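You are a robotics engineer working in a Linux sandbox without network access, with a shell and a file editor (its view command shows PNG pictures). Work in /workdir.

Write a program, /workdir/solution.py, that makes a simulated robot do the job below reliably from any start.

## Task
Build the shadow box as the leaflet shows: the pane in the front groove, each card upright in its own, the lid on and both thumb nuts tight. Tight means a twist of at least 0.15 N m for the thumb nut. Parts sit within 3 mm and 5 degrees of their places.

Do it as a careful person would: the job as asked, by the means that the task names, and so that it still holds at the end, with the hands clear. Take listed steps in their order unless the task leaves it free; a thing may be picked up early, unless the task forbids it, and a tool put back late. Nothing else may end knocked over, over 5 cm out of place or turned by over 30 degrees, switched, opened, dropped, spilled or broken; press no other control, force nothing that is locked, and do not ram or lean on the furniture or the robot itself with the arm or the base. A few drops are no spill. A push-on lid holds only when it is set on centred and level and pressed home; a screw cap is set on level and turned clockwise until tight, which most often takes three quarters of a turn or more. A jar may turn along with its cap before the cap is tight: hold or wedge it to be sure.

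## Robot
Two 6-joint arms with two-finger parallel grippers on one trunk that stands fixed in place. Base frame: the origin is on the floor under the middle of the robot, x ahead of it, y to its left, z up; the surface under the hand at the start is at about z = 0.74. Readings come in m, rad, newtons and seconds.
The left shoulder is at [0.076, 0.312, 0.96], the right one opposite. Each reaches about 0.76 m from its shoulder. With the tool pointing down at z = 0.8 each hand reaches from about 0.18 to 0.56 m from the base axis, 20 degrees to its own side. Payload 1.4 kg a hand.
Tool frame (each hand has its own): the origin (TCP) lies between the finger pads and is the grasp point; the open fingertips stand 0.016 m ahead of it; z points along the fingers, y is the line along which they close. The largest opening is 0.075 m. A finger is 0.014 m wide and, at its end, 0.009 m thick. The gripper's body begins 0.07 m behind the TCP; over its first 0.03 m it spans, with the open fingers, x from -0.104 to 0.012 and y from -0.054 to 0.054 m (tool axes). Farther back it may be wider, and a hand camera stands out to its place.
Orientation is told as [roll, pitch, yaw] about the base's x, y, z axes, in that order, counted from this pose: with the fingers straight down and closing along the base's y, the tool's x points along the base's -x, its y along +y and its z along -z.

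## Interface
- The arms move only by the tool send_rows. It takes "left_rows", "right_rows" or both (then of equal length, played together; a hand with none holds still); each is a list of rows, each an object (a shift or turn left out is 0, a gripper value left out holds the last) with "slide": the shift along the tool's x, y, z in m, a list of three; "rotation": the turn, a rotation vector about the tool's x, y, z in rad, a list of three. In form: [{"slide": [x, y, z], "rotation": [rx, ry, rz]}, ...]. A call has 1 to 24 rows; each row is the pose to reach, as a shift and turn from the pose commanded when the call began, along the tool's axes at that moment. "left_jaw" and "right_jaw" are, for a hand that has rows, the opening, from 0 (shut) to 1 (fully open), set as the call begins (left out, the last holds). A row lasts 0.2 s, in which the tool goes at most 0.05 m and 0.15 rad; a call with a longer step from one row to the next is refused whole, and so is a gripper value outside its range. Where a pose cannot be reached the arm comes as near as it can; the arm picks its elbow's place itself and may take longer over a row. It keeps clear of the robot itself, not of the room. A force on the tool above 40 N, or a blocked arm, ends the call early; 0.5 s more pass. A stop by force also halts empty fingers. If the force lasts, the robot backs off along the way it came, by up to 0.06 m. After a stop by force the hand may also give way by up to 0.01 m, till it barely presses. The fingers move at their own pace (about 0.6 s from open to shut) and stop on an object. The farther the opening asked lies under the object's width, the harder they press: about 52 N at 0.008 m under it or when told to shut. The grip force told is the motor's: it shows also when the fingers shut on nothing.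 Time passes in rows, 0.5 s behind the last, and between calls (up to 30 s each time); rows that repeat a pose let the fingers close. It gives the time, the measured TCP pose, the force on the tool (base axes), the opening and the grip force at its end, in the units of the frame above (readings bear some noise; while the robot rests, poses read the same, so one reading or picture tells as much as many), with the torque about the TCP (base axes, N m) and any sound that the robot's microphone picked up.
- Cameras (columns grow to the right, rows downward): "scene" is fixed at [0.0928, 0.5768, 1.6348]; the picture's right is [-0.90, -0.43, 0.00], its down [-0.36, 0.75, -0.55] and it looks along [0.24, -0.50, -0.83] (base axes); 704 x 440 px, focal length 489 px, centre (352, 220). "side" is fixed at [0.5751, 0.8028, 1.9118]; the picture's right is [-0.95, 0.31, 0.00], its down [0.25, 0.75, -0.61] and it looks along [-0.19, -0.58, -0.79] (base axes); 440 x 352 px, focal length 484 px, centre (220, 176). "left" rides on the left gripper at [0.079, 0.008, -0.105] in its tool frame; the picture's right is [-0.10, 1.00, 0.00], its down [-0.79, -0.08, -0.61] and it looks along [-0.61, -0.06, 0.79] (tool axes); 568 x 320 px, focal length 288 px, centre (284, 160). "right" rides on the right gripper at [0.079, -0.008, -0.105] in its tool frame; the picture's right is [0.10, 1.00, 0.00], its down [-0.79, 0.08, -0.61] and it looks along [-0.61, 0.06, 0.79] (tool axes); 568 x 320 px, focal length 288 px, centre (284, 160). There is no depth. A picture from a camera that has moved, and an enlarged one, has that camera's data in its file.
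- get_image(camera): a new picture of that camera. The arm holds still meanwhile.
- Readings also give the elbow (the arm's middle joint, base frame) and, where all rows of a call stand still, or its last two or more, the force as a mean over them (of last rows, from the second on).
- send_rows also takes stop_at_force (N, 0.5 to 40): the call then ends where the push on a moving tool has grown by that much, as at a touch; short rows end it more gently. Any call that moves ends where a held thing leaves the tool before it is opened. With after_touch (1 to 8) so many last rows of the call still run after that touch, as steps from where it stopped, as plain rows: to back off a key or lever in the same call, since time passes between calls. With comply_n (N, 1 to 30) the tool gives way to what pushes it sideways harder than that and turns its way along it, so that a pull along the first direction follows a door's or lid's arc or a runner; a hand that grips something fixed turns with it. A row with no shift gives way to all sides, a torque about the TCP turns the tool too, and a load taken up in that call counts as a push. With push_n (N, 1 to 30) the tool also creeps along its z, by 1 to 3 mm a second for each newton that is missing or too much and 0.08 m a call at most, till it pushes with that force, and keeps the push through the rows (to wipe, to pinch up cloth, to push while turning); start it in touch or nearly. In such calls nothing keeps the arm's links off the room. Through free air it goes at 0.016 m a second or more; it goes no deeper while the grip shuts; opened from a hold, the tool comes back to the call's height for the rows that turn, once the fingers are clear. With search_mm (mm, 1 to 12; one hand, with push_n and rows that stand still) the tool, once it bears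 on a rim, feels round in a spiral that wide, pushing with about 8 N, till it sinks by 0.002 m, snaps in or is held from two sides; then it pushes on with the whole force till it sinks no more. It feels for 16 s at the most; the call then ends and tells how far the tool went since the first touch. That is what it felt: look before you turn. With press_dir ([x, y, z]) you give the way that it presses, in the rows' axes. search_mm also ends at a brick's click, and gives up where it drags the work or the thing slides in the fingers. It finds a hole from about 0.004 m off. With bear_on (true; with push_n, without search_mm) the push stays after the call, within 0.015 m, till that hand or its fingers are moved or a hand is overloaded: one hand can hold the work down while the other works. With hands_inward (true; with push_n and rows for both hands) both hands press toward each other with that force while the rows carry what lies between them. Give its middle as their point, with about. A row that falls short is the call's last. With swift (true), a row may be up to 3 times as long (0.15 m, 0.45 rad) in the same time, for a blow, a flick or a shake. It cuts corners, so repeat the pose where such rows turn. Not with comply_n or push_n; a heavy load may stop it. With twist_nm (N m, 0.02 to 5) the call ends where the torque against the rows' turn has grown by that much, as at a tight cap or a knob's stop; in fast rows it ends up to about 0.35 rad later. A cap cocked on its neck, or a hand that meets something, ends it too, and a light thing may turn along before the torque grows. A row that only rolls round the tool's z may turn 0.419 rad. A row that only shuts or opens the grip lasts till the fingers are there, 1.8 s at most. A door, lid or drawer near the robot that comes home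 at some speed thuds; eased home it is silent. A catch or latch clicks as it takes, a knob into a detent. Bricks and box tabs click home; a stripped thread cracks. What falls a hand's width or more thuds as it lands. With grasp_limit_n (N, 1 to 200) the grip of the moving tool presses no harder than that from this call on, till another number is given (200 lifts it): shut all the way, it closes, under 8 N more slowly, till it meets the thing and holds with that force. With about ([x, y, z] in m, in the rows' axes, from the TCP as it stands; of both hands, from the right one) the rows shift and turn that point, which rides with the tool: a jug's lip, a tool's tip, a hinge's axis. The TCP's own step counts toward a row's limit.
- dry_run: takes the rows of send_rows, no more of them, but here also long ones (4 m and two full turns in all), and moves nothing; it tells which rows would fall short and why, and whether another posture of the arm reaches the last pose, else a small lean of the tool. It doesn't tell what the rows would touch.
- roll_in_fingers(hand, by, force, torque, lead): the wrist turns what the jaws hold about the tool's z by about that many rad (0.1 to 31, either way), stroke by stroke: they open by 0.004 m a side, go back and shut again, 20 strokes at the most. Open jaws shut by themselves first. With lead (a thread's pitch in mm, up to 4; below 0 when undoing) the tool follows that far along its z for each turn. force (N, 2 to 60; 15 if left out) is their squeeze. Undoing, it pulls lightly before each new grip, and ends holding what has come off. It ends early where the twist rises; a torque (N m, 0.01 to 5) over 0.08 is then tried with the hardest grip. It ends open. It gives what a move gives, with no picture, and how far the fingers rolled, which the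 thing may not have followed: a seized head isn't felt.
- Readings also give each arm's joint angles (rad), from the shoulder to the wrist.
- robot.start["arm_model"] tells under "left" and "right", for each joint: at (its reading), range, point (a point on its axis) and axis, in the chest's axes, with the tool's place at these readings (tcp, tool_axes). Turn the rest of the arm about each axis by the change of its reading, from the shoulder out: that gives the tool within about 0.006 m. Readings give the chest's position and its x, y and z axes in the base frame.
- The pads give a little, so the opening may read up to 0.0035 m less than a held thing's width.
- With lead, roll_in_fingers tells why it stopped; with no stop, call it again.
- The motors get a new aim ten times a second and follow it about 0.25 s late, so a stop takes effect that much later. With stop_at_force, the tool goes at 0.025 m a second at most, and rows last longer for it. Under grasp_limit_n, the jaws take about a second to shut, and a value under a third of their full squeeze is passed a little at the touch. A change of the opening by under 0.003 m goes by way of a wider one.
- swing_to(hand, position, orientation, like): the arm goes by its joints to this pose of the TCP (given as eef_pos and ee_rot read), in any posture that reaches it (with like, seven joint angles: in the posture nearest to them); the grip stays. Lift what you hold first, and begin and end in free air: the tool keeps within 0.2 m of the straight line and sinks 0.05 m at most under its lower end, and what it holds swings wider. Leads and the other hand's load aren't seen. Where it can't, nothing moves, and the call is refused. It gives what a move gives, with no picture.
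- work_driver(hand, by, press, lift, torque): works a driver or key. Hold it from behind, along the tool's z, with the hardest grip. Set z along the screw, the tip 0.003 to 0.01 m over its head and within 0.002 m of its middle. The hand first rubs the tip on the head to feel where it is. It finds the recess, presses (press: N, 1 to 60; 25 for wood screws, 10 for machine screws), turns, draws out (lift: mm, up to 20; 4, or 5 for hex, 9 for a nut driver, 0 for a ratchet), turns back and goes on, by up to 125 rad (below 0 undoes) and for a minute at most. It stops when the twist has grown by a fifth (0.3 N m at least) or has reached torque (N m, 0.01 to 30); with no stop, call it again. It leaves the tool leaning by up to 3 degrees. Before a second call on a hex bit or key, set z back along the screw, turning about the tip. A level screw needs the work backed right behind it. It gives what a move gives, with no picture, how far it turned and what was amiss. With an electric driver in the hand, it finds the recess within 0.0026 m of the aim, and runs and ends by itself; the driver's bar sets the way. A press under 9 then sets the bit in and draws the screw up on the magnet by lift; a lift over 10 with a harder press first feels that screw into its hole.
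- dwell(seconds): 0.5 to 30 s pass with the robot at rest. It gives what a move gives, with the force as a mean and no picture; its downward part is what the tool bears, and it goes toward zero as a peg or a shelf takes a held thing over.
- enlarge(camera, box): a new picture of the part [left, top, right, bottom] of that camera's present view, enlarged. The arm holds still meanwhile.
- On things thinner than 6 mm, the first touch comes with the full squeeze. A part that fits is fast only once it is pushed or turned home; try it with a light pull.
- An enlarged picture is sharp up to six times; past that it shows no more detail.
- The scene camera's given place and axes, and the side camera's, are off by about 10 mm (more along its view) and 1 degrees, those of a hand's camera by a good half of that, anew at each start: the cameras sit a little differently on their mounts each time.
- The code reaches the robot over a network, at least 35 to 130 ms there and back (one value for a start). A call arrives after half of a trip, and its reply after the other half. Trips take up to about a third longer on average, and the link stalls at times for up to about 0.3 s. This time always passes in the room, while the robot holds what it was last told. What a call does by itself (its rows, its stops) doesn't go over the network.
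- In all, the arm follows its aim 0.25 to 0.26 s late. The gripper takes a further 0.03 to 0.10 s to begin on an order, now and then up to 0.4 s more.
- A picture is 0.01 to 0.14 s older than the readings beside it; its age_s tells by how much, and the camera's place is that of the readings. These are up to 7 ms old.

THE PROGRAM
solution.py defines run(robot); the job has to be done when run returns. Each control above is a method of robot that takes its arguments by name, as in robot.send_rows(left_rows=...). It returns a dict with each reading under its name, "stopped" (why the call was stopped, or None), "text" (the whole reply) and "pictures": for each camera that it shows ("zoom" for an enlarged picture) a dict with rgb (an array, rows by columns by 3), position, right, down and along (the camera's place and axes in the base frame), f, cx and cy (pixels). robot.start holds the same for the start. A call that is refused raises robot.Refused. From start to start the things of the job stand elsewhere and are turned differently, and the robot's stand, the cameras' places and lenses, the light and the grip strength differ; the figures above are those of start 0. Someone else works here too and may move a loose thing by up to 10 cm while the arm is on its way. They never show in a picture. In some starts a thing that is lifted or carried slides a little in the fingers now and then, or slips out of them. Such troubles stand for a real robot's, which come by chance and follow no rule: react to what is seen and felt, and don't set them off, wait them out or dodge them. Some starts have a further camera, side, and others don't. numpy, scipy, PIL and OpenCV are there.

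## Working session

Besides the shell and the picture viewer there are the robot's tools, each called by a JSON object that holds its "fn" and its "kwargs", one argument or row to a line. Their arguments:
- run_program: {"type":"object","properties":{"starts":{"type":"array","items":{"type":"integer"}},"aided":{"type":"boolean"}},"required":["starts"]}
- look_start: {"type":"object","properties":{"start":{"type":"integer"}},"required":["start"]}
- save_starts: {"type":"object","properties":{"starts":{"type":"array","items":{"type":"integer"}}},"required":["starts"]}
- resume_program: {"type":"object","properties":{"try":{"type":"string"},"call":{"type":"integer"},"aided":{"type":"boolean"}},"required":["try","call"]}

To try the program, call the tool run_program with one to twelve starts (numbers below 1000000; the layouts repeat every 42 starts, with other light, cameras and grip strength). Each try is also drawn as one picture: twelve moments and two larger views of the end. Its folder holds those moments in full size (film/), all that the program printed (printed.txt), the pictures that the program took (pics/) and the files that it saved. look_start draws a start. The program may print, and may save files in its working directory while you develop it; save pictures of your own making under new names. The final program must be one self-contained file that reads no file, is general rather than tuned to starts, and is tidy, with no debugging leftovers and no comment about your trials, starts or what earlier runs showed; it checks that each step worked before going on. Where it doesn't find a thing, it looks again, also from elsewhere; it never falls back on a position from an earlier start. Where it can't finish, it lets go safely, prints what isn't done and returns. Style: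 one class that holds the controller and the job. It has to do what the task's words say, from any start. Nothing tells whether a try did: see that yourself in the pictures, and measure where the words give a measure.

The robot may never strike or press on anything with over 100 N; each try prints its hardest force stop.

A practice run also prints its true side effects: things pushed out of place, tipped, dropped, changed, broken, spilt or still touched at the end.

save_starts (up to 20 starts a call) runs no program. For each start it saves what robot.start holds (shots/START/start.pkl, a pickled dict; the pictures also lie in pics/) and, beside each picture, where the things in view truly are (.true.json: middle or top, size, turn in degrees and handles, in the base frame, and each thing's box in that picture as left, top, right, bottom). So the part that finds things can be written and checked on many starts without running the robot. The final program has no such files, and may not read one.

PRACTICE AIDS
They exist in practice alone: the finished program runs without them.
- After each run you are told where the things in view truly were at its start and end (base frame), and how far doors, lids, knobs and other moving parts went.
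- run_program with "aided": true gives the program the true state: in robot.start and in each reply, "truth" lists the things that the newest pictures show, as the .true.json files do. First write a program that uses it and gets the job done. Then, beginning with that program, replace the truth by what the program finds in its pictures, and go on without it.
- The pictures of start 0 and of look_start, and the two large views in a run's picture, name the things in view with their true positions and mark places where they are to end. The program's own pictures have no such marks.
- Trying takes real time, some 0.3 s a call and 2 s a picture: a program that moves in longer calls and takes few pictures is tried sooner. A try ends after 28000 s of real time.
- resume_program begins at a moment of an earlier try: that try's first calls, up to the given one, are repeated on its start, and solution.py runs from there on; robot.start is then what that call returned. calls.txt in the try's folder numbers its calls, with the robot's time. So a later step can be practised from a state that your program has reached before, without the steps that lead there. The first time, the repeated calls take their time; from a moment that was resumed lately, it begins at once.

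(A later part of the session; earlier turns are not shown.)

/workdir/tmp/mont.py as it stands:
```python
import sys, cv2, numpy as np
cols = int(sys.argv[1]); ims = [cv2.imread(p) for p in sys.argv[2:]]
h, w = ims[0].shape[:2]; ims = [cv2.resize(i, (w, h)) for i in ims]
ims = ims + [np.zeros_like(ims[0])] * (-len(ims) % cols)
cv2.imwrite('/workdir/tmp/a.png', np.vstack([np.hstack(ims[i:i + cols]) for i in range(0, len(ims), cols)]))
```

```bash
cd /workdir; cat tmp/debug.py; cat tmp/main.py; cat tmp/key.sh; cat mk.sh final.sh; grep -n "" runs/049_start423/log.txt | tail -150 | cut -c1-210
```

```text
# ================= development harness =================
import pickle, time, traceback, os
np.set_printoptions(precision=4, suppress=True, linewidth=170)
TRUE = {'box': 'box frame', 'pane': 'front pane', 'lid': 'frame lid', 'leaflet': 'shadow box leaflet', 'holder': 'card holder', 'nut': 'thumb nut'}
def fmt(a, k=1, d=1): return '[' + ' '.join(f'{x * k:.{d}f}' for x in np.ravel(a)) + ']'
def fstep(a, b):
    s = step_between(a, b); return fmt(s[:3], 1e3) + fmt(s[3:], 1 / DEG)
class Tap:
    def __init__(s, robot):
        s.r, s.start, s.Refused, s.n, s.truth, s.t, s.calls = robot, robot.start, robot.Refused, 0, [], 0, []
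    def __getattr__(s, name):
        def call(**kw):
            try: r = getattr(s.r, name)(**kw)
            except s.Refused as e: log('REFUSED', e); raise
            s.n += 1; s.t = r.get('t', s.t)
            if r.get('pictures'): s.truth = r.get('truth', [])
            s.calls.append((s.n, name, {k: (len(v) if k.endswith('rows') else v) for k, v in kw.items()}, {k: v for k, v in r.items() if k != 'pictures'}))
            if r.get('stopped') or name not in ('send_rows', 'get_image', 'enlarge') or any(w in r['text'] for w in ('out of reach', 'sound', 'heard')) or 'search_mm' in kw:
                log('  !', name, '|', ' '.join(l for l in r['text'].split('\n') if not l.startswith(('left_', 'right_', 't:', 'chest', 'truth')) and 'joints allow' not in l)[:330])
            return r
        return call
LOG = []
def log(*a):
    LOG.append(f'{TAP.n:3d} {TAP.t:5.0f}s ' + ' '.join(str(x) for x in a))
class Debug(ShadowBoxBuilder):
    shots = 0
    def true_of(self, name):
        key = TRUE.get(name.split()[-1], name + ' card'); shape = self.things[name].shape
        mid = apply(self.pose(name), (shape.low + shape.high) / 2)
        c = [t for t in TAP.truth if t['name'] == key]
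        if not c: return ''
        t = min(c, key=lambda t: np.linalg.norm(mid - t['centre']))
        return f"err {fmt(mid - t['centre'] + ([0, 0, .0095] if name == 'box' else np.zeros(3)), 1e3)} {wrap(yaw_of(self.pose(name)) / DEG - t['yaw'], 180):.1f} tilt {t.get('tilt')}"
    def look(self, hand, around=None):
        v = super().look(hand, around); v.n = TAP.n
        return v
    def find(self, name, views, guesses, *a, **kw):
        t = time.process_time(); f = super().find(name, views, guesses, *a, **kw)
        if len(views) <= 2 and not self.unseen[2:3] or len(views) > 2:
            log('  find', name, [v.n for v in views] if len(views) < 4 else len(views), f'share {f.share:.2f} n {f.count:.0f}', fstep(self.pose(name), f.pose) if name in self.things or name in SIDE else '', f'{time.process_time() - t:.1f}s')
            parts = kw.get('parts') or self.parts(name)
            for v in views if len(views) <= 2 else (): self.draw(v, [(s, f.pose @ o) for s, o in parts], name)
        return f
    def draw(self, v, items, tag):
        im = cv2.resize(np.clip(v.image, 0, 255).astype(np.uint8)[:, :, ::-1], None, fx=1.5, fy=1.5, interpolation=cv2.INTER_CUBIC)
        for shape, pose in items:
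            e = visible_edges(v, shape, pose, v.blockers + items, False, 900)
            for p, o in zip(e.pixels, e.border): cv2.circle(im, tuple(int(round(x * 16)) for x in ((p + .5) * 1.5 - .5)), 12, (0, 255, 0) if o else (255, 0, 255), -1, cv2.LINE_AA, 4)
        cv2.imwrite(f'f{v.n:03d}_{tag.replace(" ", "")}.jpg', im)
    def calibrate_joints(self, views, radius):
        r = super().calibrate_joints(views, radius); log('cal', len(r), 'of', len(views), *[fmt(self.offsets[h], 1 / DEG) for h in SIDE]); return r
    def slide(self, hand, goal, *a, **kw):
        t0 = self.tool(hand); r = super().slide(hand, goal, *a, **kw)
        if VERBOSE: log('    slide', hand[0], fmt(goal[:3, 3] - t0[:3, 3], 1e3), 'left', fstep(self.tool(hand), goal), 'F', fmt(self.now[hand + '_ft_force']), f'w {self.opening(hand) * 1e3:.1f}')
        return r
    def travel(self, hand, goal, *a, **kw):
        r = super().travel(hand, goal, *a, **kw)
        if len(self.unseen) < 3: log('    travel' if r else 'TRAVEL FAILED', hand[0], fmt(goal[:3, 3], 1, 3), 'left', fmt(goal[:3, 3] - self.tool(hand)[:3, 3], 1e3), f'room {self.reach(hand, goal)[1]:.2f} free {self.space(hand)(self.joints(hand)) * 1e3:.0f} w {self.opening(hand) * 1e3:.1f}')
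        return r
    def grasp(self, hand, name, grip):
        log('GRASP', name, hand, fmt(grip[:3, 3], 1e3, 0), f'tilt {np.degrees(np.arcsin(grip[2, 0])):.0f}'); r = super().grasp(hand, name, grip); log('  grasped', r, f'w {self.opening(hand) * 1e3:.1f}'); return r
    def shove(self, name, plan):
        log('SHOVE', name, fstep(level(self.pose(name)), plan[2])); super().shove(name, plan); log('  shoved, off', fstep(plan[2], self.pose(name)), self.true_of(name))
    def align(self, hand, name):
        self.save('a'); LOG.pop()
        r = super().align(hand, name); k = KINDS[name]
        seat = min(k.seats, key=lambda s: sum(gap(self.pose('box') @ s, self.pose(name)) * np.array([1, .05])))
        tb = [t for t in TAP.truth if t['name'] == 'box frame']; tn = [t for t in TAP.truth if t['name'] == TRUE.get(name.split()[-1], name + ' card')]; tr = ''
        if tb and tn:
            tn = min(tn, key=lambda t: np.linalg.norm(t['centre'] - self.pose(name)[:3, 3])); B = standing(*tb[0]['centre'][:2], tb[0]['yaw'] * DEG) @ seat
            sh = self.things[name].shape; mid = (sh.low + sh.high) / 2
            tr = 'mid believed ' + fmt(apply(inverse(self.pose('box') @ seat) @ self.pose(name), mid) - mid, 1e3) + ' true ' + fmt(apply(inverse(B), tn['centre']) - mid, 1e3) + f" tilt {tn['tilt']}"
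        log('  ALIGN', r, fstep(self.pose('box') @ seat, self.pose(name)), tr); return r
    def inspect(self, hand, name, seat, heights):
        self.save('i'); LOG.pop(); STATES[TAP.n]['args'] = hand, name, seat, heights
        r = super().inspect(hand, name, seat, heights); log('  INSPECT', name, r and fmt([r.aside, r.low, r.high], 1e3), self.truth_in_box(name, seat)); return r
    def truth_in_box(self, name, seat):
        tb = [t for t in TAP.truth if t['name'] == 'box frame']; tn = [t for t in TAP.truth if t['name'] == TRUE.get(name.split()[-1], name + ' card')]
        if not (tb and tn): return ''
        tn = min(tn, key=lambda t: np.linalg.norm(t['centre'] - self.pose(name)[:3, 3])); B = standing(*tb[0]['centre'][:2], tb[0]['yaw'] * DEG) @ seat
        sh = self.things[name].shape; mid = (sh.low + sh.high) / 2
        return 'true ' + fmt(apply(inverse(B), tn['centre']) - mid, 1e3) + f" yaw {tn['yaw']} tilt {tn['tilt']} box {tb[0]['centre'][:2]} {tb[0]['yaw']}"
    def roll(self, hand, seat, end, *a, **kw):
        r = super().roll(hand, seat, end, *a, **kw)
        if kw: log(f'  roll {r[0]:.2f} {r[1]} w {self.opening(hand) * 1e3:.1f} F', fmt(self.now[hand + '_ft_force']), 'T', fmt(self.now[hand + '_wrist_torque'], 1, 2))
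        return r
    def tighten(self, hand, seat, start):
        name = STEPS[len(self.done)]; t = self.truth_in_box(name, seat); t0 = self.tool(hand); r = super().tighten(hand, seat, start); log('  TIGHTEN', r, fstep(t0, self.tool(hand)), t); return r
    def regrip(self, hand, name, seat, angle):
        super().regrip(hand, name, seat, angle); log('  regrip', fstep(self.round_stud(seat, angle), self.tool(hand)), f'w {self.opening(hand) * 1e3:.1f}', self.truth_in_box(name, seat)); self.save('g'); LOG.pop()
    def carry_out(self, name):
        try: return super().carry_out(name)
        except Exception: log('EXC', traceback.format_exc()); raise
    def hunt(self, name): log('HUNT', name); super().hunt(name)
    def seek(self, name, views):
        r = super().seek(name, views); log('  SEEK', name, r); return r
    def fetch(self, name): self.save('before ' + name); return super().fetch(name)
    def play(self, hand, *a, **kw):
        held = self.family(hand)
        try: return super().play(hand, *a, **kw)
        except Slipped:
            log('SLIPPED', held); self.save('slipped'); TAP.get_image(camera='scene'); log([t for t in TAP.truth if held[0].split()[-1] in t['name']]); raise
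    def save(self, tag):
        d = {k: v for k, v in vars(self).items() if k not in ('robot', 'things', 'now', 'replay', 'room')}
        d['things'] = {n: ([k for k, s in ALL.items() if s is t.shape][0], t.on, t.offset) for n, t in self.things.items()}
        STATES[TAP.n] = pickle.loads(pickle.dumps(d)); log('== ', tag, f'real {time.time() - T0:.0f}s cpu {time.process_time():.0f}s')
    def restore(self, d):
        d = dict(d); d.pop('room', None); self.things = {n: SimpleNamespace(shape=ALL[k], on=on, offset=o) for n, (k, on, o) in d.pop('things').items()}; vars(self).update(d)
    def survey(self):
        if self.things: return
        try: super().survey()
        except Exception: log('EXC', traceback.format_exc()); raise
        TAP.get_image(camera='scene')
        for n in self.things:
            if self.things[n].on is None: log(n, fmt(self.pose(n)[:3, 3], 1, 3), f'{yaw_of(self.pose(n)) / DEG:.0f}', self.true_of(n), self.family(n)[1:])
        log('wall', self.unseen[0][2][1]); self.save('survey')
ALL = {**SHAPES, **{'seated ' + k: s for k, s in SEATED.items()}}
STATES = {}; VERBOSE = True; RESUME = None
def run(robot):
    global TAP, T0
    TAP = Tap(robot); T0 = time.time()
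    if RESUME:
        folder, call = RESUME; TAP.start = pickle.load(open(f'/workdir/runs/{folder}/start.pkl', 'rb'))
        states, calls = pickle.load(open(f'/workdir/runs/{folder}/dump.pkl', 'rb'))[:2]
        TAP.calls = [c for c in calls if c[0] <= call]; TAP.n = call; STATES.update({k: v for k, v in states.items() if k <= call})
    pickle.dump(dict(TAP.start), open('start.pkl', 'wb'))
    try:
        b = Debug(TAP)
        if RESUME: b.restore(states[max(k for k in states if k <= call)]); b.now = [c[3] for c in TAP.calls if 'left_joint angles' in c[3]][-1]
        main(b)
    except Exception:
        log(traceback.format_exc()); print(traceback.format_exc()[-600:])
    log(f'end real {time.time() - T0:.0f}s cpu {time.process_time():.0f}s')
    open('log.txt', 'w').write('\n'.join(LOG) + '\n'); pickle.dump((STATES, TAP.calls), open('dump.pkl', 'wb'))
def main(b):
    b.build(); log('DONE', b.done)
#!/bin/bash
# key.sh run start : key lines
grep -v "  find \|    slide \|    travel \|ALIGN True\|grasped True\|SEEK .* True" /workdir/runs/$1_start$2/log.txt | cut -c1-${3:-170}
#!/bin/bash
# mk.sh [main-file]: development build
cat src/*.py tmp/debug.py ${1:-tmp/main.py} > solution.py && python -c "import solution"
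#!/bin/bash
cat src/*.py tmp/z_run.py > solution.py && python -c "import solution"
624:536   986s   find box [536] share 0.54 n 331 [-4.0 0.6 -0.2][1.6 0.2 0.1] 0.5s
625:536   986s   find right [536, 535] share 0.72 n 121 [0.2 0.0 -0.4][-0.0 0.3 0.0] 0.1s
626:536   986s   ALIGN True [3.0 -4.3 31.0][0.1 1.5 -0.2] mid believed [3.2 -4.3 31.0] true [1.8 -4.4 30.0] tilt 1
627:537   989s     slide r [-3.8 -3.8 -18.1] left [-0.9 -1.5 -0.4][0.3 -0.3 -0.5] F [4.3 3.0 -0.4] w 24.3
628:538   990s     slide r [1.4 1.2 0.4] left [-1.4 -0.4 0.4][0.1 -0.2 -0.5] F [-1.6 -0.6 -0.9] w 24.3
629:539   991s     slide r [0.1 1.5 -0.4] left [-1.1 0.4 -0.0][-0.0 -0.2 -0.5] F [-1.7 -1.1 -1.3] w 24.3
630:540   992s     slide r [-0.6 1.0 0.0] left [0.1 -0.0 0.2][0.0 -0.0 0.1] F [2.4 1.9 0.3] w 24.3
631:542   992s   find box [541] share 0.66 n 408 [2.7 -0.7 -0.1][-1.5 -0.0 -0.2] 0.5s
632:542   992s   find box [542] share 0.50 n 277 [-0.1 0.3 -0.3][0.0 0.4 -0.0] 0.6s
633:542   992s   find right [542, 541] share 0.70 n 118 [-1.2 0.1 1.7][-0.1 -0.7 -0.0] 0.1s
634:542   992s   ALIGN True [1.3 1.1 12.4][-0.1 -0.7 0.2] mid believed [1.2 1.1 12.4] true [-1.2 1.2 11.0] tilt 1
635:543   994s     slide r [1.3 -0.8 0.5] left [0.7 -0.5 0.4][-0.2 0.6 0.2] F [-2.4 -1.8 -1.0] w 24.3
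636:544   995s     slide r [0.7 -0.6 -0.4] left [0.9 0.8 0.6][-0.4 0.5 0.2] F [-0.7 0.8 -0.6] w 24.3
637:545   996s     slide r [-0.6 -1.0 -0.6] left [0.9 0.6 0.6][-0.1 0.4 0.2] F [-3.3 -1.3 -0.4] w 24.3
638:546   997s     slide r [-0.5 -1.0 -0.6] left [0.9 0.6 0.6][-0.1 0.4 0.2] F [-3.4 -1.6 -0.6] w 24.3
639:547   998s     slide r [-0.5 -1.0 -0.6] left [0.3 -0.1 -0.8][0.2 -0.2 0.3] F [-2.3 -2.3 -1.2] w 24.3
640:549   998s   find box [548] share 0.66 n 406 [2.4 -1.0 -0.2][-1.4 -0.4 -0.3] 0.6s
641:549   998s   find box [549] share 0.50 n 282 [-1.1 0.0 -0.4][-0.0 0.1 0.0] 0.5s
642:549   998s   find right [549, 548] share 0.67 n 113 [-0.1 -0.0 -0.0][-0.1 0.7 -0.0] 0.1s
643:549   998s   ALIGN True [-0.3 -0.7 12.9][0.3 0.8 0.3] mid believed [-0.2 -0.7 12.9] true [-2.5 -0.5 12.0] tilt 1
644:550  1001s   ! send_rows | stopped in row 3 (right hand): the force on the tool changed by as much as was asked; the commanded pose now lies on the row's line, as far along as the tool got
645:550  1001s     slide r [-1.0 0.1 -9.9] left [-2.0 1.0 6.9][-0.1 -0.9 0.2] F [-3.8 -1.0 -0.5] w 24.3
646:552  1001s   find box [551] share 0.66 n 398 [3.2 -1.2 -0.0][-1.6 -0.4 -0.2] 0.5s
647:552  1001s   find box [552] share 0.49 n 278 [-0.3 -0.6 -0.5][-0.1 0.3 -0.0] 0.5s
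648:552  1001s   find right [552, 551] share 0.63 n 107 [-0.7 0.1 0.7][-0.0 -0.1 -0.0] 0.1s
649:552  1001s   ALIGN True [-1.0 -0.6 10.1][-0.4 0.4 0.2] mid believed [-1.0 -0.6 10.1] true [-2.5 -0.5 9.0] tilt 0
650:553  1020s   ! send_rows | the right tool went since the first touch: [0.0009, -0.0027, -0.0014]
651:554  1021s   ! swing_to | 
652:555  1022s     slide r [0.0 0.0 22.4] left [-0.3 1.3 0.7][-0.2 -0.2 -0.0] F [-3.9 -2.7 -2.0] w 22.9
653:556  1022s   find box [556] share 0.65 n 411 [3.2 -1.2 0.7][-1.9 -0.7 -0.4] 0.5s
654:557  1024s     travel r [0.454 -0.081 0.919] left [0.3 -1.8 0.2] room 0.08 free 21 w 22.9
655:558  1029s     travel l [0.271 -0.010 0.934] left [0.5 0.2 -0.1] room 0.86 free 37 w 74.9
656:561  1030s   find box [560] share 0.71 n 464 [-0.3 0.1 -0.2][0.4 -0.1 0.8] 0.5s
657:561  1030s   find box [561] share 0.53 n 323 [-1.9 1.1 0.6][1.8 0.0 0.4] 0.5s
658:561  1030s   find right [561, 560] share 0.44 n 48 [2.0 -0.1 -2.6][0.1 -6.0 -0.0] 0.1s
659:561  1030s   ALIGN True [4.9 -2.8 31.6][0.3 -4.5 -0.1] mid believed [4.4 -2.8 31.5] true [3.2 -2.7 31.0] tilt 9
660:562  1033s     slide r [-2.3 -3.6 -18.6] left [0.5 -1.6 -0.9][0.2 0.3 0.3] F [4.0 2.8 1.3] w 22.9
661:563  1034s     slide r [1.7 -0.1 0.9] left [0.9 -0.2 0.8][-0.1 0.3 -0.1] F [-4.9 -3.2 -2.1] w 22.9
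662:564  1035s     slide r [0.4 -1.0 -0.7] left [1.2 0.3 0.2][-0.1 0.3 -0.1] F [-3.6 -2.7 -1.4] w 22.9
663:565  1036s     slide r [-0.0 -1.3 -0.1] left [0.7 1.6 0.9][-0.0 -0.1 -0.1] F [-3.3 -2.4 -0.7] w 22.9
664:566  1036s     slide r [-1.4 -1.1 -0.9] left [0.3 0.6 -0.2][0.2 -0.2 -0.0] F [0.4 0.1 0.7] w 22.9
665:568  1036s   find box [567] share 0.71 n 460 [1.5 -0.9 -1.0][-1.4 -0.2 0.4] 0.5s
666:568  1036s   find box [568] share 0.54 n 315 [-0.1 0.1 0.6][-0.2 -0.1 0.2] 0.5s
667:568  1036s   find right [568, 567] share 0.52 n 57 [-0.2 -0.0 0.6][0.0 -1.5 0.0] 0.1s
668:568  1036s   ALIGN True [-0.0 -0.6 11.5][0.2 -1.6 -0.2] mid believed [-0.2 -0.7 11.5] true [-1.4 0.3 11.0] tilt 4
669:569  1039s     slide r [-0.9 0.6 -8.4] left [-3.4 -0.1 5.4][-0.6 -0.7 0.1] F [0.0 0.0 5.8] w 22.9
670:571  1039s   find box [570] share 0.72 n 458 [1.7 -1.8 -0.9][-1.2 -0.1 0.2] 0.5s
671:571  1039s   find box [571] share 0.62 n 242 [1.1 -1.4 -0.4][-0.1 0.0 -0.1] 0.4s
672:571  1039s   find right [571, 570] share 0.47 n 51 [0.2 -0.0 -0.1][0.1 -0.5 0.0] 0.1s
673:571  1039s   ALIGN True [-1.1 0.9 9.4][-0.8 0.0 0.4] mid believed [-1.1 1.0 9.4] true [-2.2 1.4 9.0] tilt 1
674:572  1058s   ! send_rows | the right tool went since the first touch: [0.0037, -0.0018, 0.0001]
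675:573  1058s   ! swing_to | 
676:574  1059s     slide r [0.0 0.0 13.0] left [-2.3 0.6 -3.7][-0.1 -0.4 -0.1] F [-0.2 -0.8 -1.0] w 22.9
677:575  1059s   find box [575] share 0.73 n 473 [0.2 0.1 -1.5][-1.0 -0.1 0.3] 0.5s
678:576  1064s     travel l [0.330 0.237 1.022] left [-2.2 -0.5 2.1] room 0.54 free 100 w 74.9
679:577  1065s     travel r [0.453 -0.080 0.928] left [0.0 0.7 3.3] room 0.13 free 30 w 22.9
680:578  1070s     travel l [0.291 0.105 0.941] left [-0.1 -0.8 0.4] room 0.44 free 64 w 74.9
681:581  1071s   find box [580] share 0.75 n 476 [0.4 -0.6 1.4][-0.0 -0.1 -0.2] 0.6s
682:581  1071s   find box [581] share 0.51 n 257 [-0.4 2.5 2.3][1.3 0.3 0.0] 0.5s
683:581  1071s   find right [581, 580] share 0.41 n 58 [-0.4 -0.1 0.5][-0.1 0.2 -0.0] 0.1s
684:581  1071s   ALIGN True [0.9 0.6 36.8][0.9 1.5 -0.4] mid believed [1.1 0.5 36.8] true [-0.7 1.6 36.0] tilt 2
685:582  1075s     slide r [0.6 -0.5 -23.8] left [-0.4 -1.1 -0.6][0.3 -0.3 -0.1] F [2.0 1.8 -1.0] w 22.9
686:583  1076s     slide r [0.7 0.9 0.5] left [-0.4 -1.1 -0.6][0.3 -0.3 -0.1] F [2.0 2.0 -0.6] w 22.9
687:584  1076s     slide r [0.7 0.9 0.5] left [-0.4 -1.1 -0.6][0.3 -0.3 -0.1] F [2.0 1.7 0.3] w 22.9
688:585  1077s     slide r [0.7 0.9 0.5] left [-0.7 0.4 0.1][0.0 -0.1 -0.2] F [-2.1 -2.2 -1.9] w 22.9
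689:587  1077s   find box [586] share 0.75 n 475 [0.8 -2.8 -0.8][-1.3 -0.4 -0.3] 0.6s
690:587  1077s   find box [587] share 0.56 n 250 [0.7 -1.3 -0.4][0.2 0.2 -0.4] 0.6s
691:587  1077s   find right [587, 586] share 0.51 n 69 [-0.2 0.0 0.3][-0.1 -0.3 -0.0] 0.1s
692:587  1077s   ALIGN True [2.2 -0.6 13.5][0.2 -0.1 0.2] mid believed [2.2 -0.6 13.5] true [0.5 -0.3 13.0] tilt 2
693:588  1080s     slide r [0.6 -2.2 -0.6] left [0.2 0.1 -0.8][0.3 0.2 0.2] F [0.9 2.1 0.0] w 22.9
694:589  1081s     slide r [-0.0 -0.2 0.8] left [0.8 -0.5 -1.0][0.1 0.2 0.2] F [3.0 2.4 -0.4] w 22.9
695:590  1082s     slide r [0.7 -0.3 1.1] left [0.8 -0.4 -0.6][0.0 0.2 0.2] F [2.6 1.7 0.2] w 22.9
696:591  1082s     slide r [0.7 -0.4 0.7] left [0.8 -0.4 -0.6][0.0 0.2 0.2] F [2.4 1.4 0.3] w 22.9
697:592  1083s     slide r [0.7 -0.4 0.7] left [-0.2 -0.2 -0.4][0.0 0.2 0.1] F [-0.9 0.0 -0.7] w 22.9
698:594  1083s   find box [593] share 0.75 n 473 [0.2 -1.6 -0.5][-1.5 -0.5 0.2] 0.5s
699:594  1083s   find box [594] share 0.57 n 248 [-0.5 -0.3 0.3][-0.1 -0.0 -0.1] 0.4s
700:594  1083s   find right [594, 593] share 0.46 n 64 [0.0 0.0 -0.1][-0.1 0.4 -0.0] 0.1s
701:594  1083s   ALIGN True [-0.4 -0.3 12.5][0.1 -0.2 0.1] mid believed [-0.4 -0.3 12.5] true [-2.6 0.4 12.0] tilt 2
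702:595  1086s     slide r [-0.7 0.5 -9.4] left [-1.8 0.2 5.2][-0.1 -0.2 0.2] F [-0.2 1.0 7.0] w 22.9
703:597  1086s   find box [596] share 0.77 n 468 [0.8 -1.2 -0.9][-1.5 -0.5 0.2] 0.5s
704:597  1086s   find box [597] share 0.59 n 255 [0.3 0.1 -1.0][0.0 0.1 -0.0] 0.4s
705:597  1086s   find right [597, 596] share 0.54 n 76 [-0.1 0.0 -0.0][-0.1 0.2 -0.0] 0.1s
706:597  1086s   ALIGN True [-0.6 0.2 9.5][0.0 0.5 0.3] mid believed [-0.6 0.2 9.5] true [-2.1 1.2 9.0] tilt 1
707:598  1104s   ! send_rows | the right tool went since the first touch: [0.0037, -0.0009, 0.0003]
708:599  1105s   ! swing_to | 
709:600  1106s     slide r [0.0 0.0 20.6] left [0.0 1.3 -0.4][-0.2 -0.4 0.2] F [-0.5 -0.2 -2.1] w 22.9
710:601  1106s   find box [601] share 0.69 n 439 [0.8 -1.7 0.5][-1.6 -0.6 0.3] 0.6s
711:602  1108s     travel r [0.453 -0.081 0.930] left [-0.9 -0.8 -0.6] room 0.14 free 34 w 22.9
712:603  1112s     travel l [0.227 0.198 1.048] left [-1.2 -1.3 -0.9] room 0.18 free 100 w 74.9
713:606  1113s   find box [605] share 0.66 n 512 [-2.8 3.1 -5.4][0.3 0.6 0.1] 0.6s
714:606  1113s   find box [606] share 0.50 n 246 [-2.6 2.9 -0.1][1.2 0.7 0.2] 0.5s
715:606  1113s   find right [606, 605] share 0.55 n 79 [-0.2 -0.1 0.6][-0.1 -1.2 -0.0] 0.1s
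716:606  1113s   ALIGN True [1.4 -2.2 43.5][-0.2 0.5 -0.2] mid believed [1.5 -2.1 43.5] true [-0.5 -2.0 43.0] tilt 0
717:607  1116s     slide r [-1.6 -1.8 -30.5] left [0.6 -0.6 -0.4][0.2 -0.1 -0.3] F [1.5 2.6 0.8] w 22.9
718:608  1117s     slide r [0.7 -0.2 0.5] left [0.6 -0.6 -0.4][0.2 -0.1 -0.3] F [1.7 1.7 -0.4] w 22.9
719:609  1118s     slide r [0.7 -0.2 0.5] left [1.4 -0.4 -0.6][0.3 0.2 -0.0] F [-0.7 -0.4 -0.2] w 22.9
720:610  1119s     slide r [1.0 -0.9 0.8] left [1.0 -0.1 -0.1][-0.1 0.2 -0.0] F [2.6 2.4 -0.5] w 22.9
721:611  1120s     slide r [0.6 -0.8 0.3] left [0.1 -1.1 -1.2][0.0 0.2 0.1] F [2.4 3.8 0.8] w 22.9
722:613  1120s   find box [612] share 0.66 n 508 [-0.6 0.4 -6.2][-0.7 -0.1 -0.1] 0.5s
723:613  1120s   find box [613] share 0.52 n 238 [1.6 -0.7 -0.0][0.4 0.1 -0.3] 0.4s
724:613  1120s   find right [613, 612] share 0.65 n 94 [-0.3 0.1 0.5][-0.1 -1.1 -0.0] 0.1s
725:613  1120s   ALIGN True [3.2 1.9 11.4][0.2 -0.8 0.5] mid believed [3.2 1.8 11.4] true [1.2 2.8 11.0] tilt 1
726:614  1122s     slide r [3.1 -1.7 1.5] left [1.0 -0.5 0.2][-0.2 0.6 0.3] F [-1.1 -0.4 -1.4] w 22.9
727:615  1123s     slide r [1.0 -0.7 -0.1] left [0.7 -0.0 0.8][-0.3 0.5 0.1] F [-0.6 -1.4 -1.5] w 22.9
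728:616  1124s     slide r [0.4 -0.7 -0.7] left [0.8 1.5 1.4][-0.2 0.5 0.1] F [-2.2 -1.7 -0.9] w 22.9
729:617  1124s     slide r [-0.7 -1.6 -1.3] left [0.1 1.3 0.4][-0.1 -0.0 -0.2] F [0.5 0.6 0.2] w 22.9
730:618  1125s     slide r [-1.0 -0.8 -0.4] left [0.1 0.8 0.5][0.0 -0.0 -0.1] F [-1.0 -0.5 -0.7] w 22.9
731:620  1125s   find box [619] share 0.67 n 515 [-3.3 -0.6 -5.0][-1.2 -0.3 -0.0] 0.5s
732:620  1125s   find box [620] share 0.58 n 243 [-0.4 -0.2 0.9][-0.2 -0.2 -0.0] 0.4s
733:620  1125s   find right [620, 619] share 0.66 n 93 [0.4 -0.0 -0.5][-0.0 0.3 -0.0] 0.1s
734:620  1125s   ALIGN True [-0.7 -1.5 12.9][0.1 0.2 -0.1] mid believed [-0.7 -1.5 12.9] true [-3.1 -0.5 12.0] tilt 0
735:621  1128s     slide r [-1.7 -0.2 0.1] left [-0.9 -0.2 -1.6][0.2 -0.1 -0.1] F [2.7 2.2 -1.0] w 22.9
736:622  1128s     slide r [-0.4 1.1 1.4] left [-0.5 -0.6 -1.8][0.1 -0.1 -0.1] F [0.4 -0.2 -1.9] w 22.9
737:623  1129s     slide r [0.1 1.0 1.6] left [0.5 0.3 -1.5][0.0 -0.1 0.0] F [-0.2 0.4 -1.1] w 22.9
738:624  1130s     slide r [-0.1 -0.3 1.5] left [0.3 0.4 -0.6][-0.1 -0.1 -0.0] F [0.2 -0.7 -0.8] w 22.9
739:626  1130s   find box [625] share 0.67 n 515 [-2.7 -0.4 -5.6][-1.0 -0.2 0.0] 0.5s
740:626  1130s   find box [626] share 0.58 n 248 [0.2 1.3 0.2][0.1 -0.1 0.2] 0.4s
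741:626  1130s   find right [626, 625] share 0.68 n 96 [0.2 0.0 -0.1][0.0 -0.1 -0.0] 0.1s
742:626  1130s   ALIGN True [-1.1 0.1 12.1][0.1 0.0 -0.2] mid believed [-1.1 0.0 12.1] true [-3.4 0.9 12.0] tilt 0
743:627  1133s     slide r [-0.7 1.2 -9.1] left [-2.4 -1.0 4.2][0.3 -0.7 0.0] F [2.1 2.5 5.2] w 22.9
744:629  1133s   find box [628] share 0.66 n 512 [-2.7 -1.8 -5.7][-1.1 0.0 -0.2] 0.6s
745:629  1133s   find box [629] share 0.57 n 240 [-0.4 -0.4 -1.1][0.1 0.1 -0.2] 0.5s
746:629  1133s   find right [629, 628] share 0.64 n 78 [0.3 -0.0 -0.5][-0.0 0.9 -0.0] 0.1s
747:629  1133s   ALIGN True [-1.6 0.5 9.5][0.2 1.7 0.1] mid believed [-1.4 0.5 9.5] true [-2.9 1.7 9.0] tilt 1
748:630  1152s   ! send_rows | the right tool went since the first touch: [-0.0032, 0.001, 0.0001]
749:631  1152s   ! swing_to | 
750:632  1154s     slide r [0.0 0.0 21.9] left [-1.2 0.3 -1.3][-0.1 -0.6 0.1] F [0.6 0.0 -1.4] w 22.9
751:633  1154s   find box [633] share 0.66 n 508 [-1.8 -2.1 -4.2][-1.5 -0.2 0.1] 0.5s
752:633  1154s EXC Traceback (most recent call last):
753:  File "solution.py", line 1954, in carry_out
754:    try: return super().carry_out(name)
755:                ~~~~~~~~~~~~~~~~~^^^^^^
756:  File "solution.py", line 1827, in carry_out
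757:    return step(name)
758:  File "solution.py", line 1753, in screw_on
759:    hand, seat = self.set_down(name, self.lower_nut)
760:                 ~~~~~~~~~~~~~^^^^^^^^^^^^^^^^^^^^^^
761:  File "solution.py", line 1628, in set_down
762:    raise Stuck(f'the {name} does not go into its place')
763:<run_path>.Stuck: the second nut does not go into its place
764:
765:634  1157s     travel l [0.313 0.241 1.072] left [-0.5 1.9 -0.2] room 0.54 free 100 w 74.9
766:635  1158s     slide r [0.0 0.0 33.3] left [-1.0 1.1 0.9][-0.2 0.0 -0.2] F [-1.7 -1.6 -2.0] w 22.9
767:636  1162s     travel r [0.349 -0.289 0.795] left [-1.8 -0.3 -2.2] room 0.66 free 29 w 22.9
768:637  1163s     slide r [-1.8 -0.3 -2.2] left [0.4 0.3 0.9][0.1 0.2 0.2] F [0.1 -0.1 0.3] w 22.9
769:638  1165s     slide r [-0.5 0.3 -35.9] left [-0.7 -0.3 0.1][0.1 0.1 0.2] F [-1.4 0.4 1.2] w 22.9
770:640  1168s     slide r [0.0 0.0 60.0] left [-0.8 0.6 -1.4][0.0 -0.0 -0.1] F [0.9 0.3 -1.6] w 43.5
771:641  1170s     travel r [0.341 -0.296 1.024] left [-2.2 -0.7 1.4] room 0.54 free 100 w 74.7
772:641  1170s DONE ['backing', 'sky', 'mountain', 'hill', 'village', 'fir', 'snow', 'pane', 'lid', 'first nut']
773:641  1170s end real 1986s cpu 279s
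```

```bash
cd /workdir; cat src/e_vision.py
```

```text
# ---------------------------------------------------------------- pictures

def chroma(rgb):
    logs = np.log(np.asarray(rgb, np.float32) + 12)
    return logs[..., 0] - logs[..., 1], logs[..., 2] - logs[..., 1]


def white_balance(picture):
    """Channel gains that make the robot's dark parts grey."""
    rgb = cv2.blur(np.asarray(picture['rgb'], np.float32), (5, 5)).reshape(-1, 3)
    dark = rgb[(rgb.mean(1) > 25) & (rgb.mean(1) < 75) & (np.hypot(*chroma(rgb)) < 0.25)]
    return np.float32(np.median(dark[:, 1:2] / dark, axis=0)) if len(dark) > 100 else np.ones(3, np.float32)


def likeness(colour, rgb):
    """From 0 to 1: how well pixels suit a colour. An overexposed pixel may be further off in hue."""
    hue, leeway, palest, deepest, darkest, brightest = colour
    red, blue = chroma(rgb)
    off = abs(wrap(np.degrees(np.arctan2(blue, red)) - hue, 360))
    depth, level, glare = np.hypot(red, blue), rgb.mean(-1), np.clip(rgb.max(-1) - 220, 0, 25)
    room = [(leeway + glare - off) / 6, (depth - palest * (1 - glare / 80)) / 0.05, (deepest - depth) / 0.05,
            (level - darkest) / 20, (brightest - level) / 20]
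    return np.clip(np.min(room, axis=0) + 0.5, 0, 1)


def tinted(inner, outer):
    """From 0 to 1: how much the inner pixels look like the outer ones under the pale blue veil of a clear sheet."""
    veil = inner - 0.72 * outer
    level, blue = veil.mean(-1), veil[..., 1:].mean(-1) - veil[..., 0]
    room = [(level - 12) / 12, (95 - level) / 20, (blue - 2.5) / 4, (26 - blue) / 8]
    return np.clip(np.min(room, axis=0) + 0.5, 0, 1)


def camera_pose(picture):
    pose = shift(*picture['position'])
    pose[:3, :3] = Rotation.from_matrix(np.array([picture['right'], picture['down'], picture['along']]).T).as_matrix()
    return pose


def make_lens(picture, pose):
    return SimpleNamespace(pose=pose, f=picture['f'], centre=np.array([picture['cx'], picture['cy']]) - 0.5,
                           size=np.array(picture['rgb'].shape[1::-1]))


def make_view(picture, pose, gains):
    """A picture with its lens, its camera's pose, and the things that may block its sight."""
    image = cv2.GaussianBlur(np.asarray(picture['rgb'], np.float32) * gains, (0, 0), 0.7)
    return SimpleNamespace(**vars(make_lens(picture, pose)), image=image, blockers=[], layers={})


def project(view, points):
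    local = apply(inverse(view.pose), points)
    return local[..., :2] / np.maximum(local[..., 2:], 0.005) * view.f + view.centre


def in_frame(view, pixels, border=2):
    return ((pixels > border) & (pixels < view.size - 1 - border)).all(-1)


def sample(image, pixels):
    pixels = np.float32(pixels)
    return cv2.remap(image, pixels[..., 0], pixels[..., 1], cv2.INTER_LINEAR, borderMode=cv2.BORDER_REPLICATE)


def covered(view, things):
    """One where the opaque ones of these (shape, pose) lie in the picture, zero elsewhere."""
    mask = np.zeros(view.image.shape[:2], np.float32)
    for shape, pose in things:
        for solid in shape.solids if shape.opaque else ():
            if (apply(inverse(view.pose) @ pose, solid)[:, 2] > 0.005).all():
                cv2.fillConvexPoly(mask, cv2.convexHull(np.int32(project(view, apply(pose, solid)).round())), 1)
    return mask


def colour_score(views, parts, poses, probes=48):
    """From 0 to 1 for each pose: how well the parts' colours fill their outlines and stay within them."""
    parts = [part for part in parts if part[0].opaque]
    within, around = np.zeros((2, len(poses), 2))
    for view in views:
        sight = 1 - covered(view, view.blockers)
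        blur = 3 * MM * view.f / np.linalg.norm(poses[:, :3, 3].mean(0) - view.pose[:3, 3])
        cameras = np.float32((inverse(view.pose) @ poses)[:, :3])
        for shape, offset in parts:
            if shape.colour not in view.layers:
                view.layers[shape.colour] = cv2.GaussianBlur(likeness(shape.colour, view.image), (0, 0), blur)
            layers = np.pad(np.dstack([view.layers[shape.colour] * sight, sight]), ((1, 1), (1, 1), (0, 0)))
            points = apply(offset, np.vstack([shape.inside[:probes], shape.outside[::48 // probes]]))
            for batch in (slice(first, first + 20000) for first in range(0, len(poses), 20000)):
                local = cameras[batch] @ np.float32(np.c_[points, np.ones(len(points))].T)
                pixels = local[:, :2] * (view.f / np.maximum(local[:, 2:], 0.005))
                found = sample(layers, pixels.swapaxes(1, 2) + np.float32(view.centre + 1))
                within[batch] += found[:, :probes].sum(1)
                around[batch] += found[:, probes:].sum(1)
    return within[:, 0] / (within[:, 1] + 0.4 * probes * len(parts) + 1e-9) * (1 - around[:, 0] / (around[:, 1] + 1))


def likely_poses(views, parts, poses, count):
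    """The poses with the best colour scores; no two alike."""
    if len(poses) > 4000:
        poses = poses[np.argsort(-colour_score(views, parts, poses, 8))[:max(4000, len(poses) // 25)]]
    score, best = colour_score(views, parts, poses), []
    while len(best) < count and score.max() > 0:
        best.append(poses[score.argmax()])
        near = np.linalg.norm(poses[:, :3, 3] - best[-1][:3, 3], axis=1) < 20 * MM
        score[near & (poses[:, :3, 0] @ best[-1][:3, 0] > 0.94)] = -1
    return best


def visible_edges(view, shape, pose, blockers, rough=False, limit=600):
    """The shape's edge points that the view shows (rough: on its silhouette), with their outward normals."""
    eye = view.pose[:3, 3]
    sight = apply(inverse(pose), eye) - shape.points
    faces = [(normals * sight).sum(1) > 0 for normals in (shape.first, shape.second)]
    outline = faces[0] != faces[1]
    index = np.flatnonzero(outline | (faces[0] & shape.sharp))
    index = index[in_frame(view, project(view, apply(pose, shape.points[index])))]
    points = shape.points[index]
    pixels = project(view, apply(pose, points))
    tangent = project(view, apply(pose, points + MM * shape.along[index])) - pixels
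    normal = tangent[:, ::-1] * [1, -1] / np.maximum(np.linalg.norm(tangent, axis=1), 1e-9)[:, None]
    outward = project(view, apply(pose, points + MM * (shape.first + shape.second)[index])) - pixels
    normal *= np.where((outward * normal).sum(1) < 0, -1, 1)[:, None]
    column, row = np.clip(pixels + 2.5 * normal, 0, view.size - 1).round().astype(int).T
    border = outline[index] & (covered(view, [(shape, pose)])[row, column] == 0)
    keep = np.flatnonzero(border | (not rough))
    for other, where in blockers:
        keep = keep[~hidden_by(other, where, eye, apply(pose, points[keep]))]
    if len(keep) > limit:
        keep = keep[np.linspace(0, len(keep) - 1, limit).astype(int)]
    return SimpleNamespace(points=points[keep], pixels=pixels[keep], normal=normal[keep], border=border[keep],
                           outline=outline[index][keep], length=np.linalg.norm(tangent[keep], axis=1))


def edge_candidates(view, shape, edges, reach):
    """For each edge point, offsets along its normal and how clear an edge of the shape lies there."""
    offsets = np.arange(-reach - 2.5, reach + 2.6, 0.5)
    line = edges.pixels[:, None] + offsets[None, :, None] * edges.normal[:, None]
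    tangent = (edges.normal[:, ::-1] * [1, -1])[:, None]
    colours = sum(sample(view.image, line + k * tangent) for k in (-2, -1, 0, 1, 2)) / 5
    level = np.sqrt(colours[:, 1:-1].mean(-1) + 20) / 11
    slope = np.linalg.norm(colours[:, 2:] - colours[:, :-2], axis=-1) / level
    before, peak, after = slope[:, 3:-5], slope[:, 4:-4], slope[:, 5:-3]
    offsets = offsets[5:-5] + 0.25 * np.clip((before - after) / np.minimum(before + after - 2 * peak, -1e-6), -1, 1)
    if shape.opaque:
        alike = likeness(shape.colour, colours)
        inner, outer = np.maximum(alike[:, :-10], alike[:, 2:-8]), alike[:, 10:]
        suits = np.where(edges.outline[:, None], inner, np.minimum(inner, outer))
        suits = np.where(edges.border[:, None], inner * (1 - 0.75 * np.minimum(outer, alike[:, 8:-2])), suits)
    else:
        suits = np.where(edges.outline[:, None], tinted(colours[:, :-10], colours[:, 10:]), 0.5)
    clear = np.clip((peak - 1.5) / 5, 0, 1) * (peak > before) * (peak >= after) * suits
    return offsets, clear * (1 + 0.25 * np.log1p(peak / 10))


def fit(views, parts, pose, sigma, reaches=(6, 4, 3, 2), prior=None):
    """Moves the pose of a rigid group of (shape, offset) till its edges lie on those in the views.

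    sigma: how far it may stray from the prior, along and about its own axes. reaches: how far
    edges are sought in each round, in pixels. Gives the pose, the share of the visible edge
    points that are matched, their number, and how firmly the pose is held (as a matrix root).
    """
    prior = pose if prior is None else prior
    stiffness = np.diag(1 / np.square(sigma))
    for reach in reaches:
        sets, placed = [], [(shape, pose @ offset) for shape, offset in parts]
        for view, (shape, offset) in itertools.product(views, parts):
            edges = visible_edges(view, shape, pose @ offset, view.blockers + placed, reach > 3)
            if len(edges.points) > 3:
                edges.points = apply(offset, edges.points)
                sets.append((view, edges, *edge_candidates(view, shape, edges, reach)))
        if not sets:
            return SimpleNamespace(pose=pose, share=0.0, count=0, firm=np.sqrt(stiffness))
        for width in (0.7 * reach, 0.45 * reach, 0.3 * reach):
            normal_matrix, pull, matched = stiffness.copy(), stiffness @ step_between(pose, prior), []
            for view, edges, offsets, clear in sets:
                local = apply(inverse(view.pose) @ pose, edges.points)
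                moved = ((project(view, apply(pose, edges.points)) - edges.pixels) * edges.normal).sum(1)
                miss = offsets - moved[:, None]
                merit = clear / (1 + np.square(miss / width)) ** 2
                best = merit.argmax(1)[:, None]
                weight, error = (np.take_along_axis(a, best, 1)[:, 0] for a in (merit, miss))
                slope = np.c_[edges.normal, -(edges.normal * local[:, :2]).sum(1) / local[:, 2]] * view.f / local[:, 2:]
                slope = slope @ view.pose[:3, :3].T @ pose[:3, :3]
                rows = np.c_[slope, np.cross(edges.points, slope)]
                weight = weight / (2.0 * width) ** 2
                normal_matrix += rows.T @ (rows * weight[:, None])
                pull += rows.T @ (error * weight)
                matched.append((np.minimum(clear, 1) * np.exp(-0.5 * np.square(miss / 0.8))).max(1))
            pose = pose @ step_pose(np.linalg.solve(normal_matrix, pull))
    matched = np.concatenate(matched)
    spread = np.linalg.inv(normal_matrix) + np.diag(np.square([0.15 * MM] * 3 + [0.08 * DEG] * 3))
    return SimpleNamespace(pose=pose, share=matched.mean(), count=matched.sum(),
                           firm=np.linalg.inv(np.linalg.cholesky(spread)))


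def reconcile(near, far):
    """The poses of two things that best suit their fits in two views; the far camera may be anywhere."""
    fits = [*near, *far]

    def poses(x):
        first, second, third = (found.pose @ step_pose(step) for found, step in zip(fits, x.reshape(3, 6)))
        return first, second, third, third @ inverse(first) @ second

    def misses(x):
        return np.concatenate([found.firm @ step_between(found.pose, pose) for found, pose in zip(fits, poses(x))])

    return poses(least_squares(misses, np.zeros(18), x_scale=MM).x)[:2]


def best_of(fits):
    return max(fits, key=lambda found: found.count * found.share)


def clearly_better(found, other):
    """The first of two fits, unless the other one matches clearly more edges."""
    return other if other.count > 1.12 * found.count + 10 else found


def trusted(found, opaque=True):
    return bool(found.share > (0.33 if opaque else 0.2) and found.count > 18)
```

```bash
cd /workdir; python tmp/mont.py 2 runs/049_start423/f548_box.jpg runs/049_start423/f549_box.jpg runs/049_start423/f548_right.jpg runs/049_start423/f549_right.jpg; cat tmp/st.py; cat tmp/judge.py | head -50
```

```text
import re, glob, sys, numpy as np
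from collections import defaultdict
for run in sys.argv[1:]:
    E, S, B, F = (defaultdict(list) for _ in range(4))
    for f in sorted(glob.glob(f'runs/{run}_start*/log.txt')):
        name = None; last = []
        for l in open(f):
            m = re.search(r'==  before (\w+)', l)
            if m: name = {'first': 'nut', 'second': 'nut'}.get(m[1], m[1])
            m = re.search(r'find (\S+) \[.*share (\S+) n (\d+)', l)
            if m: last.append((m[1], float(m[2]), int(m[3])))
            if 'travel' in l or 'slide' in l: last = []
            if 'ALIGN' in l:
                v = [np.array(x.split(), float) for x in re.findall(r'\[([^\]]*)\]', l)]
                F[name].append('False' in l)
                if len(v) == 4 and 'True' in l: E[name].append(v[2] - v[3])
                h = [x[1] for x in last if x[0] != 'box']
                if h: S[name].append(h[0])
                if last: B[name].append(last[0][1])
                last = []
    for n in E:
        e = np.array(E[n]); print(run, f'{n:9s} n {len(e):3d} fail {sum(F[n]):2d} rms', np.sqrt((e ** 2).mean(0)).round(1), 'max', abs(e).max(0).round(1), 'held share', np.percentile(S[n], [0, 10, 50]).round(2), 'far box', np.percentile(B[n], [0, 10, 50]).round(2))
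"""judge.py RUN... : end state from the newest truth of each thing (aided runs)"""
import sys, glob, pickle, numpy as np, re
from types import SimpleNamespace
ORDER = ['backing card', 'sky card', 'mountain card', 'hill card', 'village card', 'fir card', 'snow card', 'front pane']
for run in sys.argv[1:]:
    for d in sorted(glob.glob(f'runs/{run}_start*')):
        try: calls = pickle.load(open(d + '/dump.pkl', 'rb'))[1]
        except Exception as e: print(d, 'no dump'); continue
        best = None
        for c in calls:
            t = {x['name']: x for x in c[3].get('truth', [])}
            if 'box frame' in t and 'backing card' in t and abs(t['backing card']['centre'][2] - .808) < .003: best = t
        if not best: print(d, 'no backing'); continue
        b = best['box frame']; y = np.radians(b['yaw']); ey = np.array([-np.sin(y), np.cos(y)])
        print(d[5:], [round(1e3 * float((np.array(best[n]['centre'][:2]) - b['centre'][:2]) @ ey)) for n in ORDER if n in best], open(d + '/printed.txt').read().strip()[:100])
```

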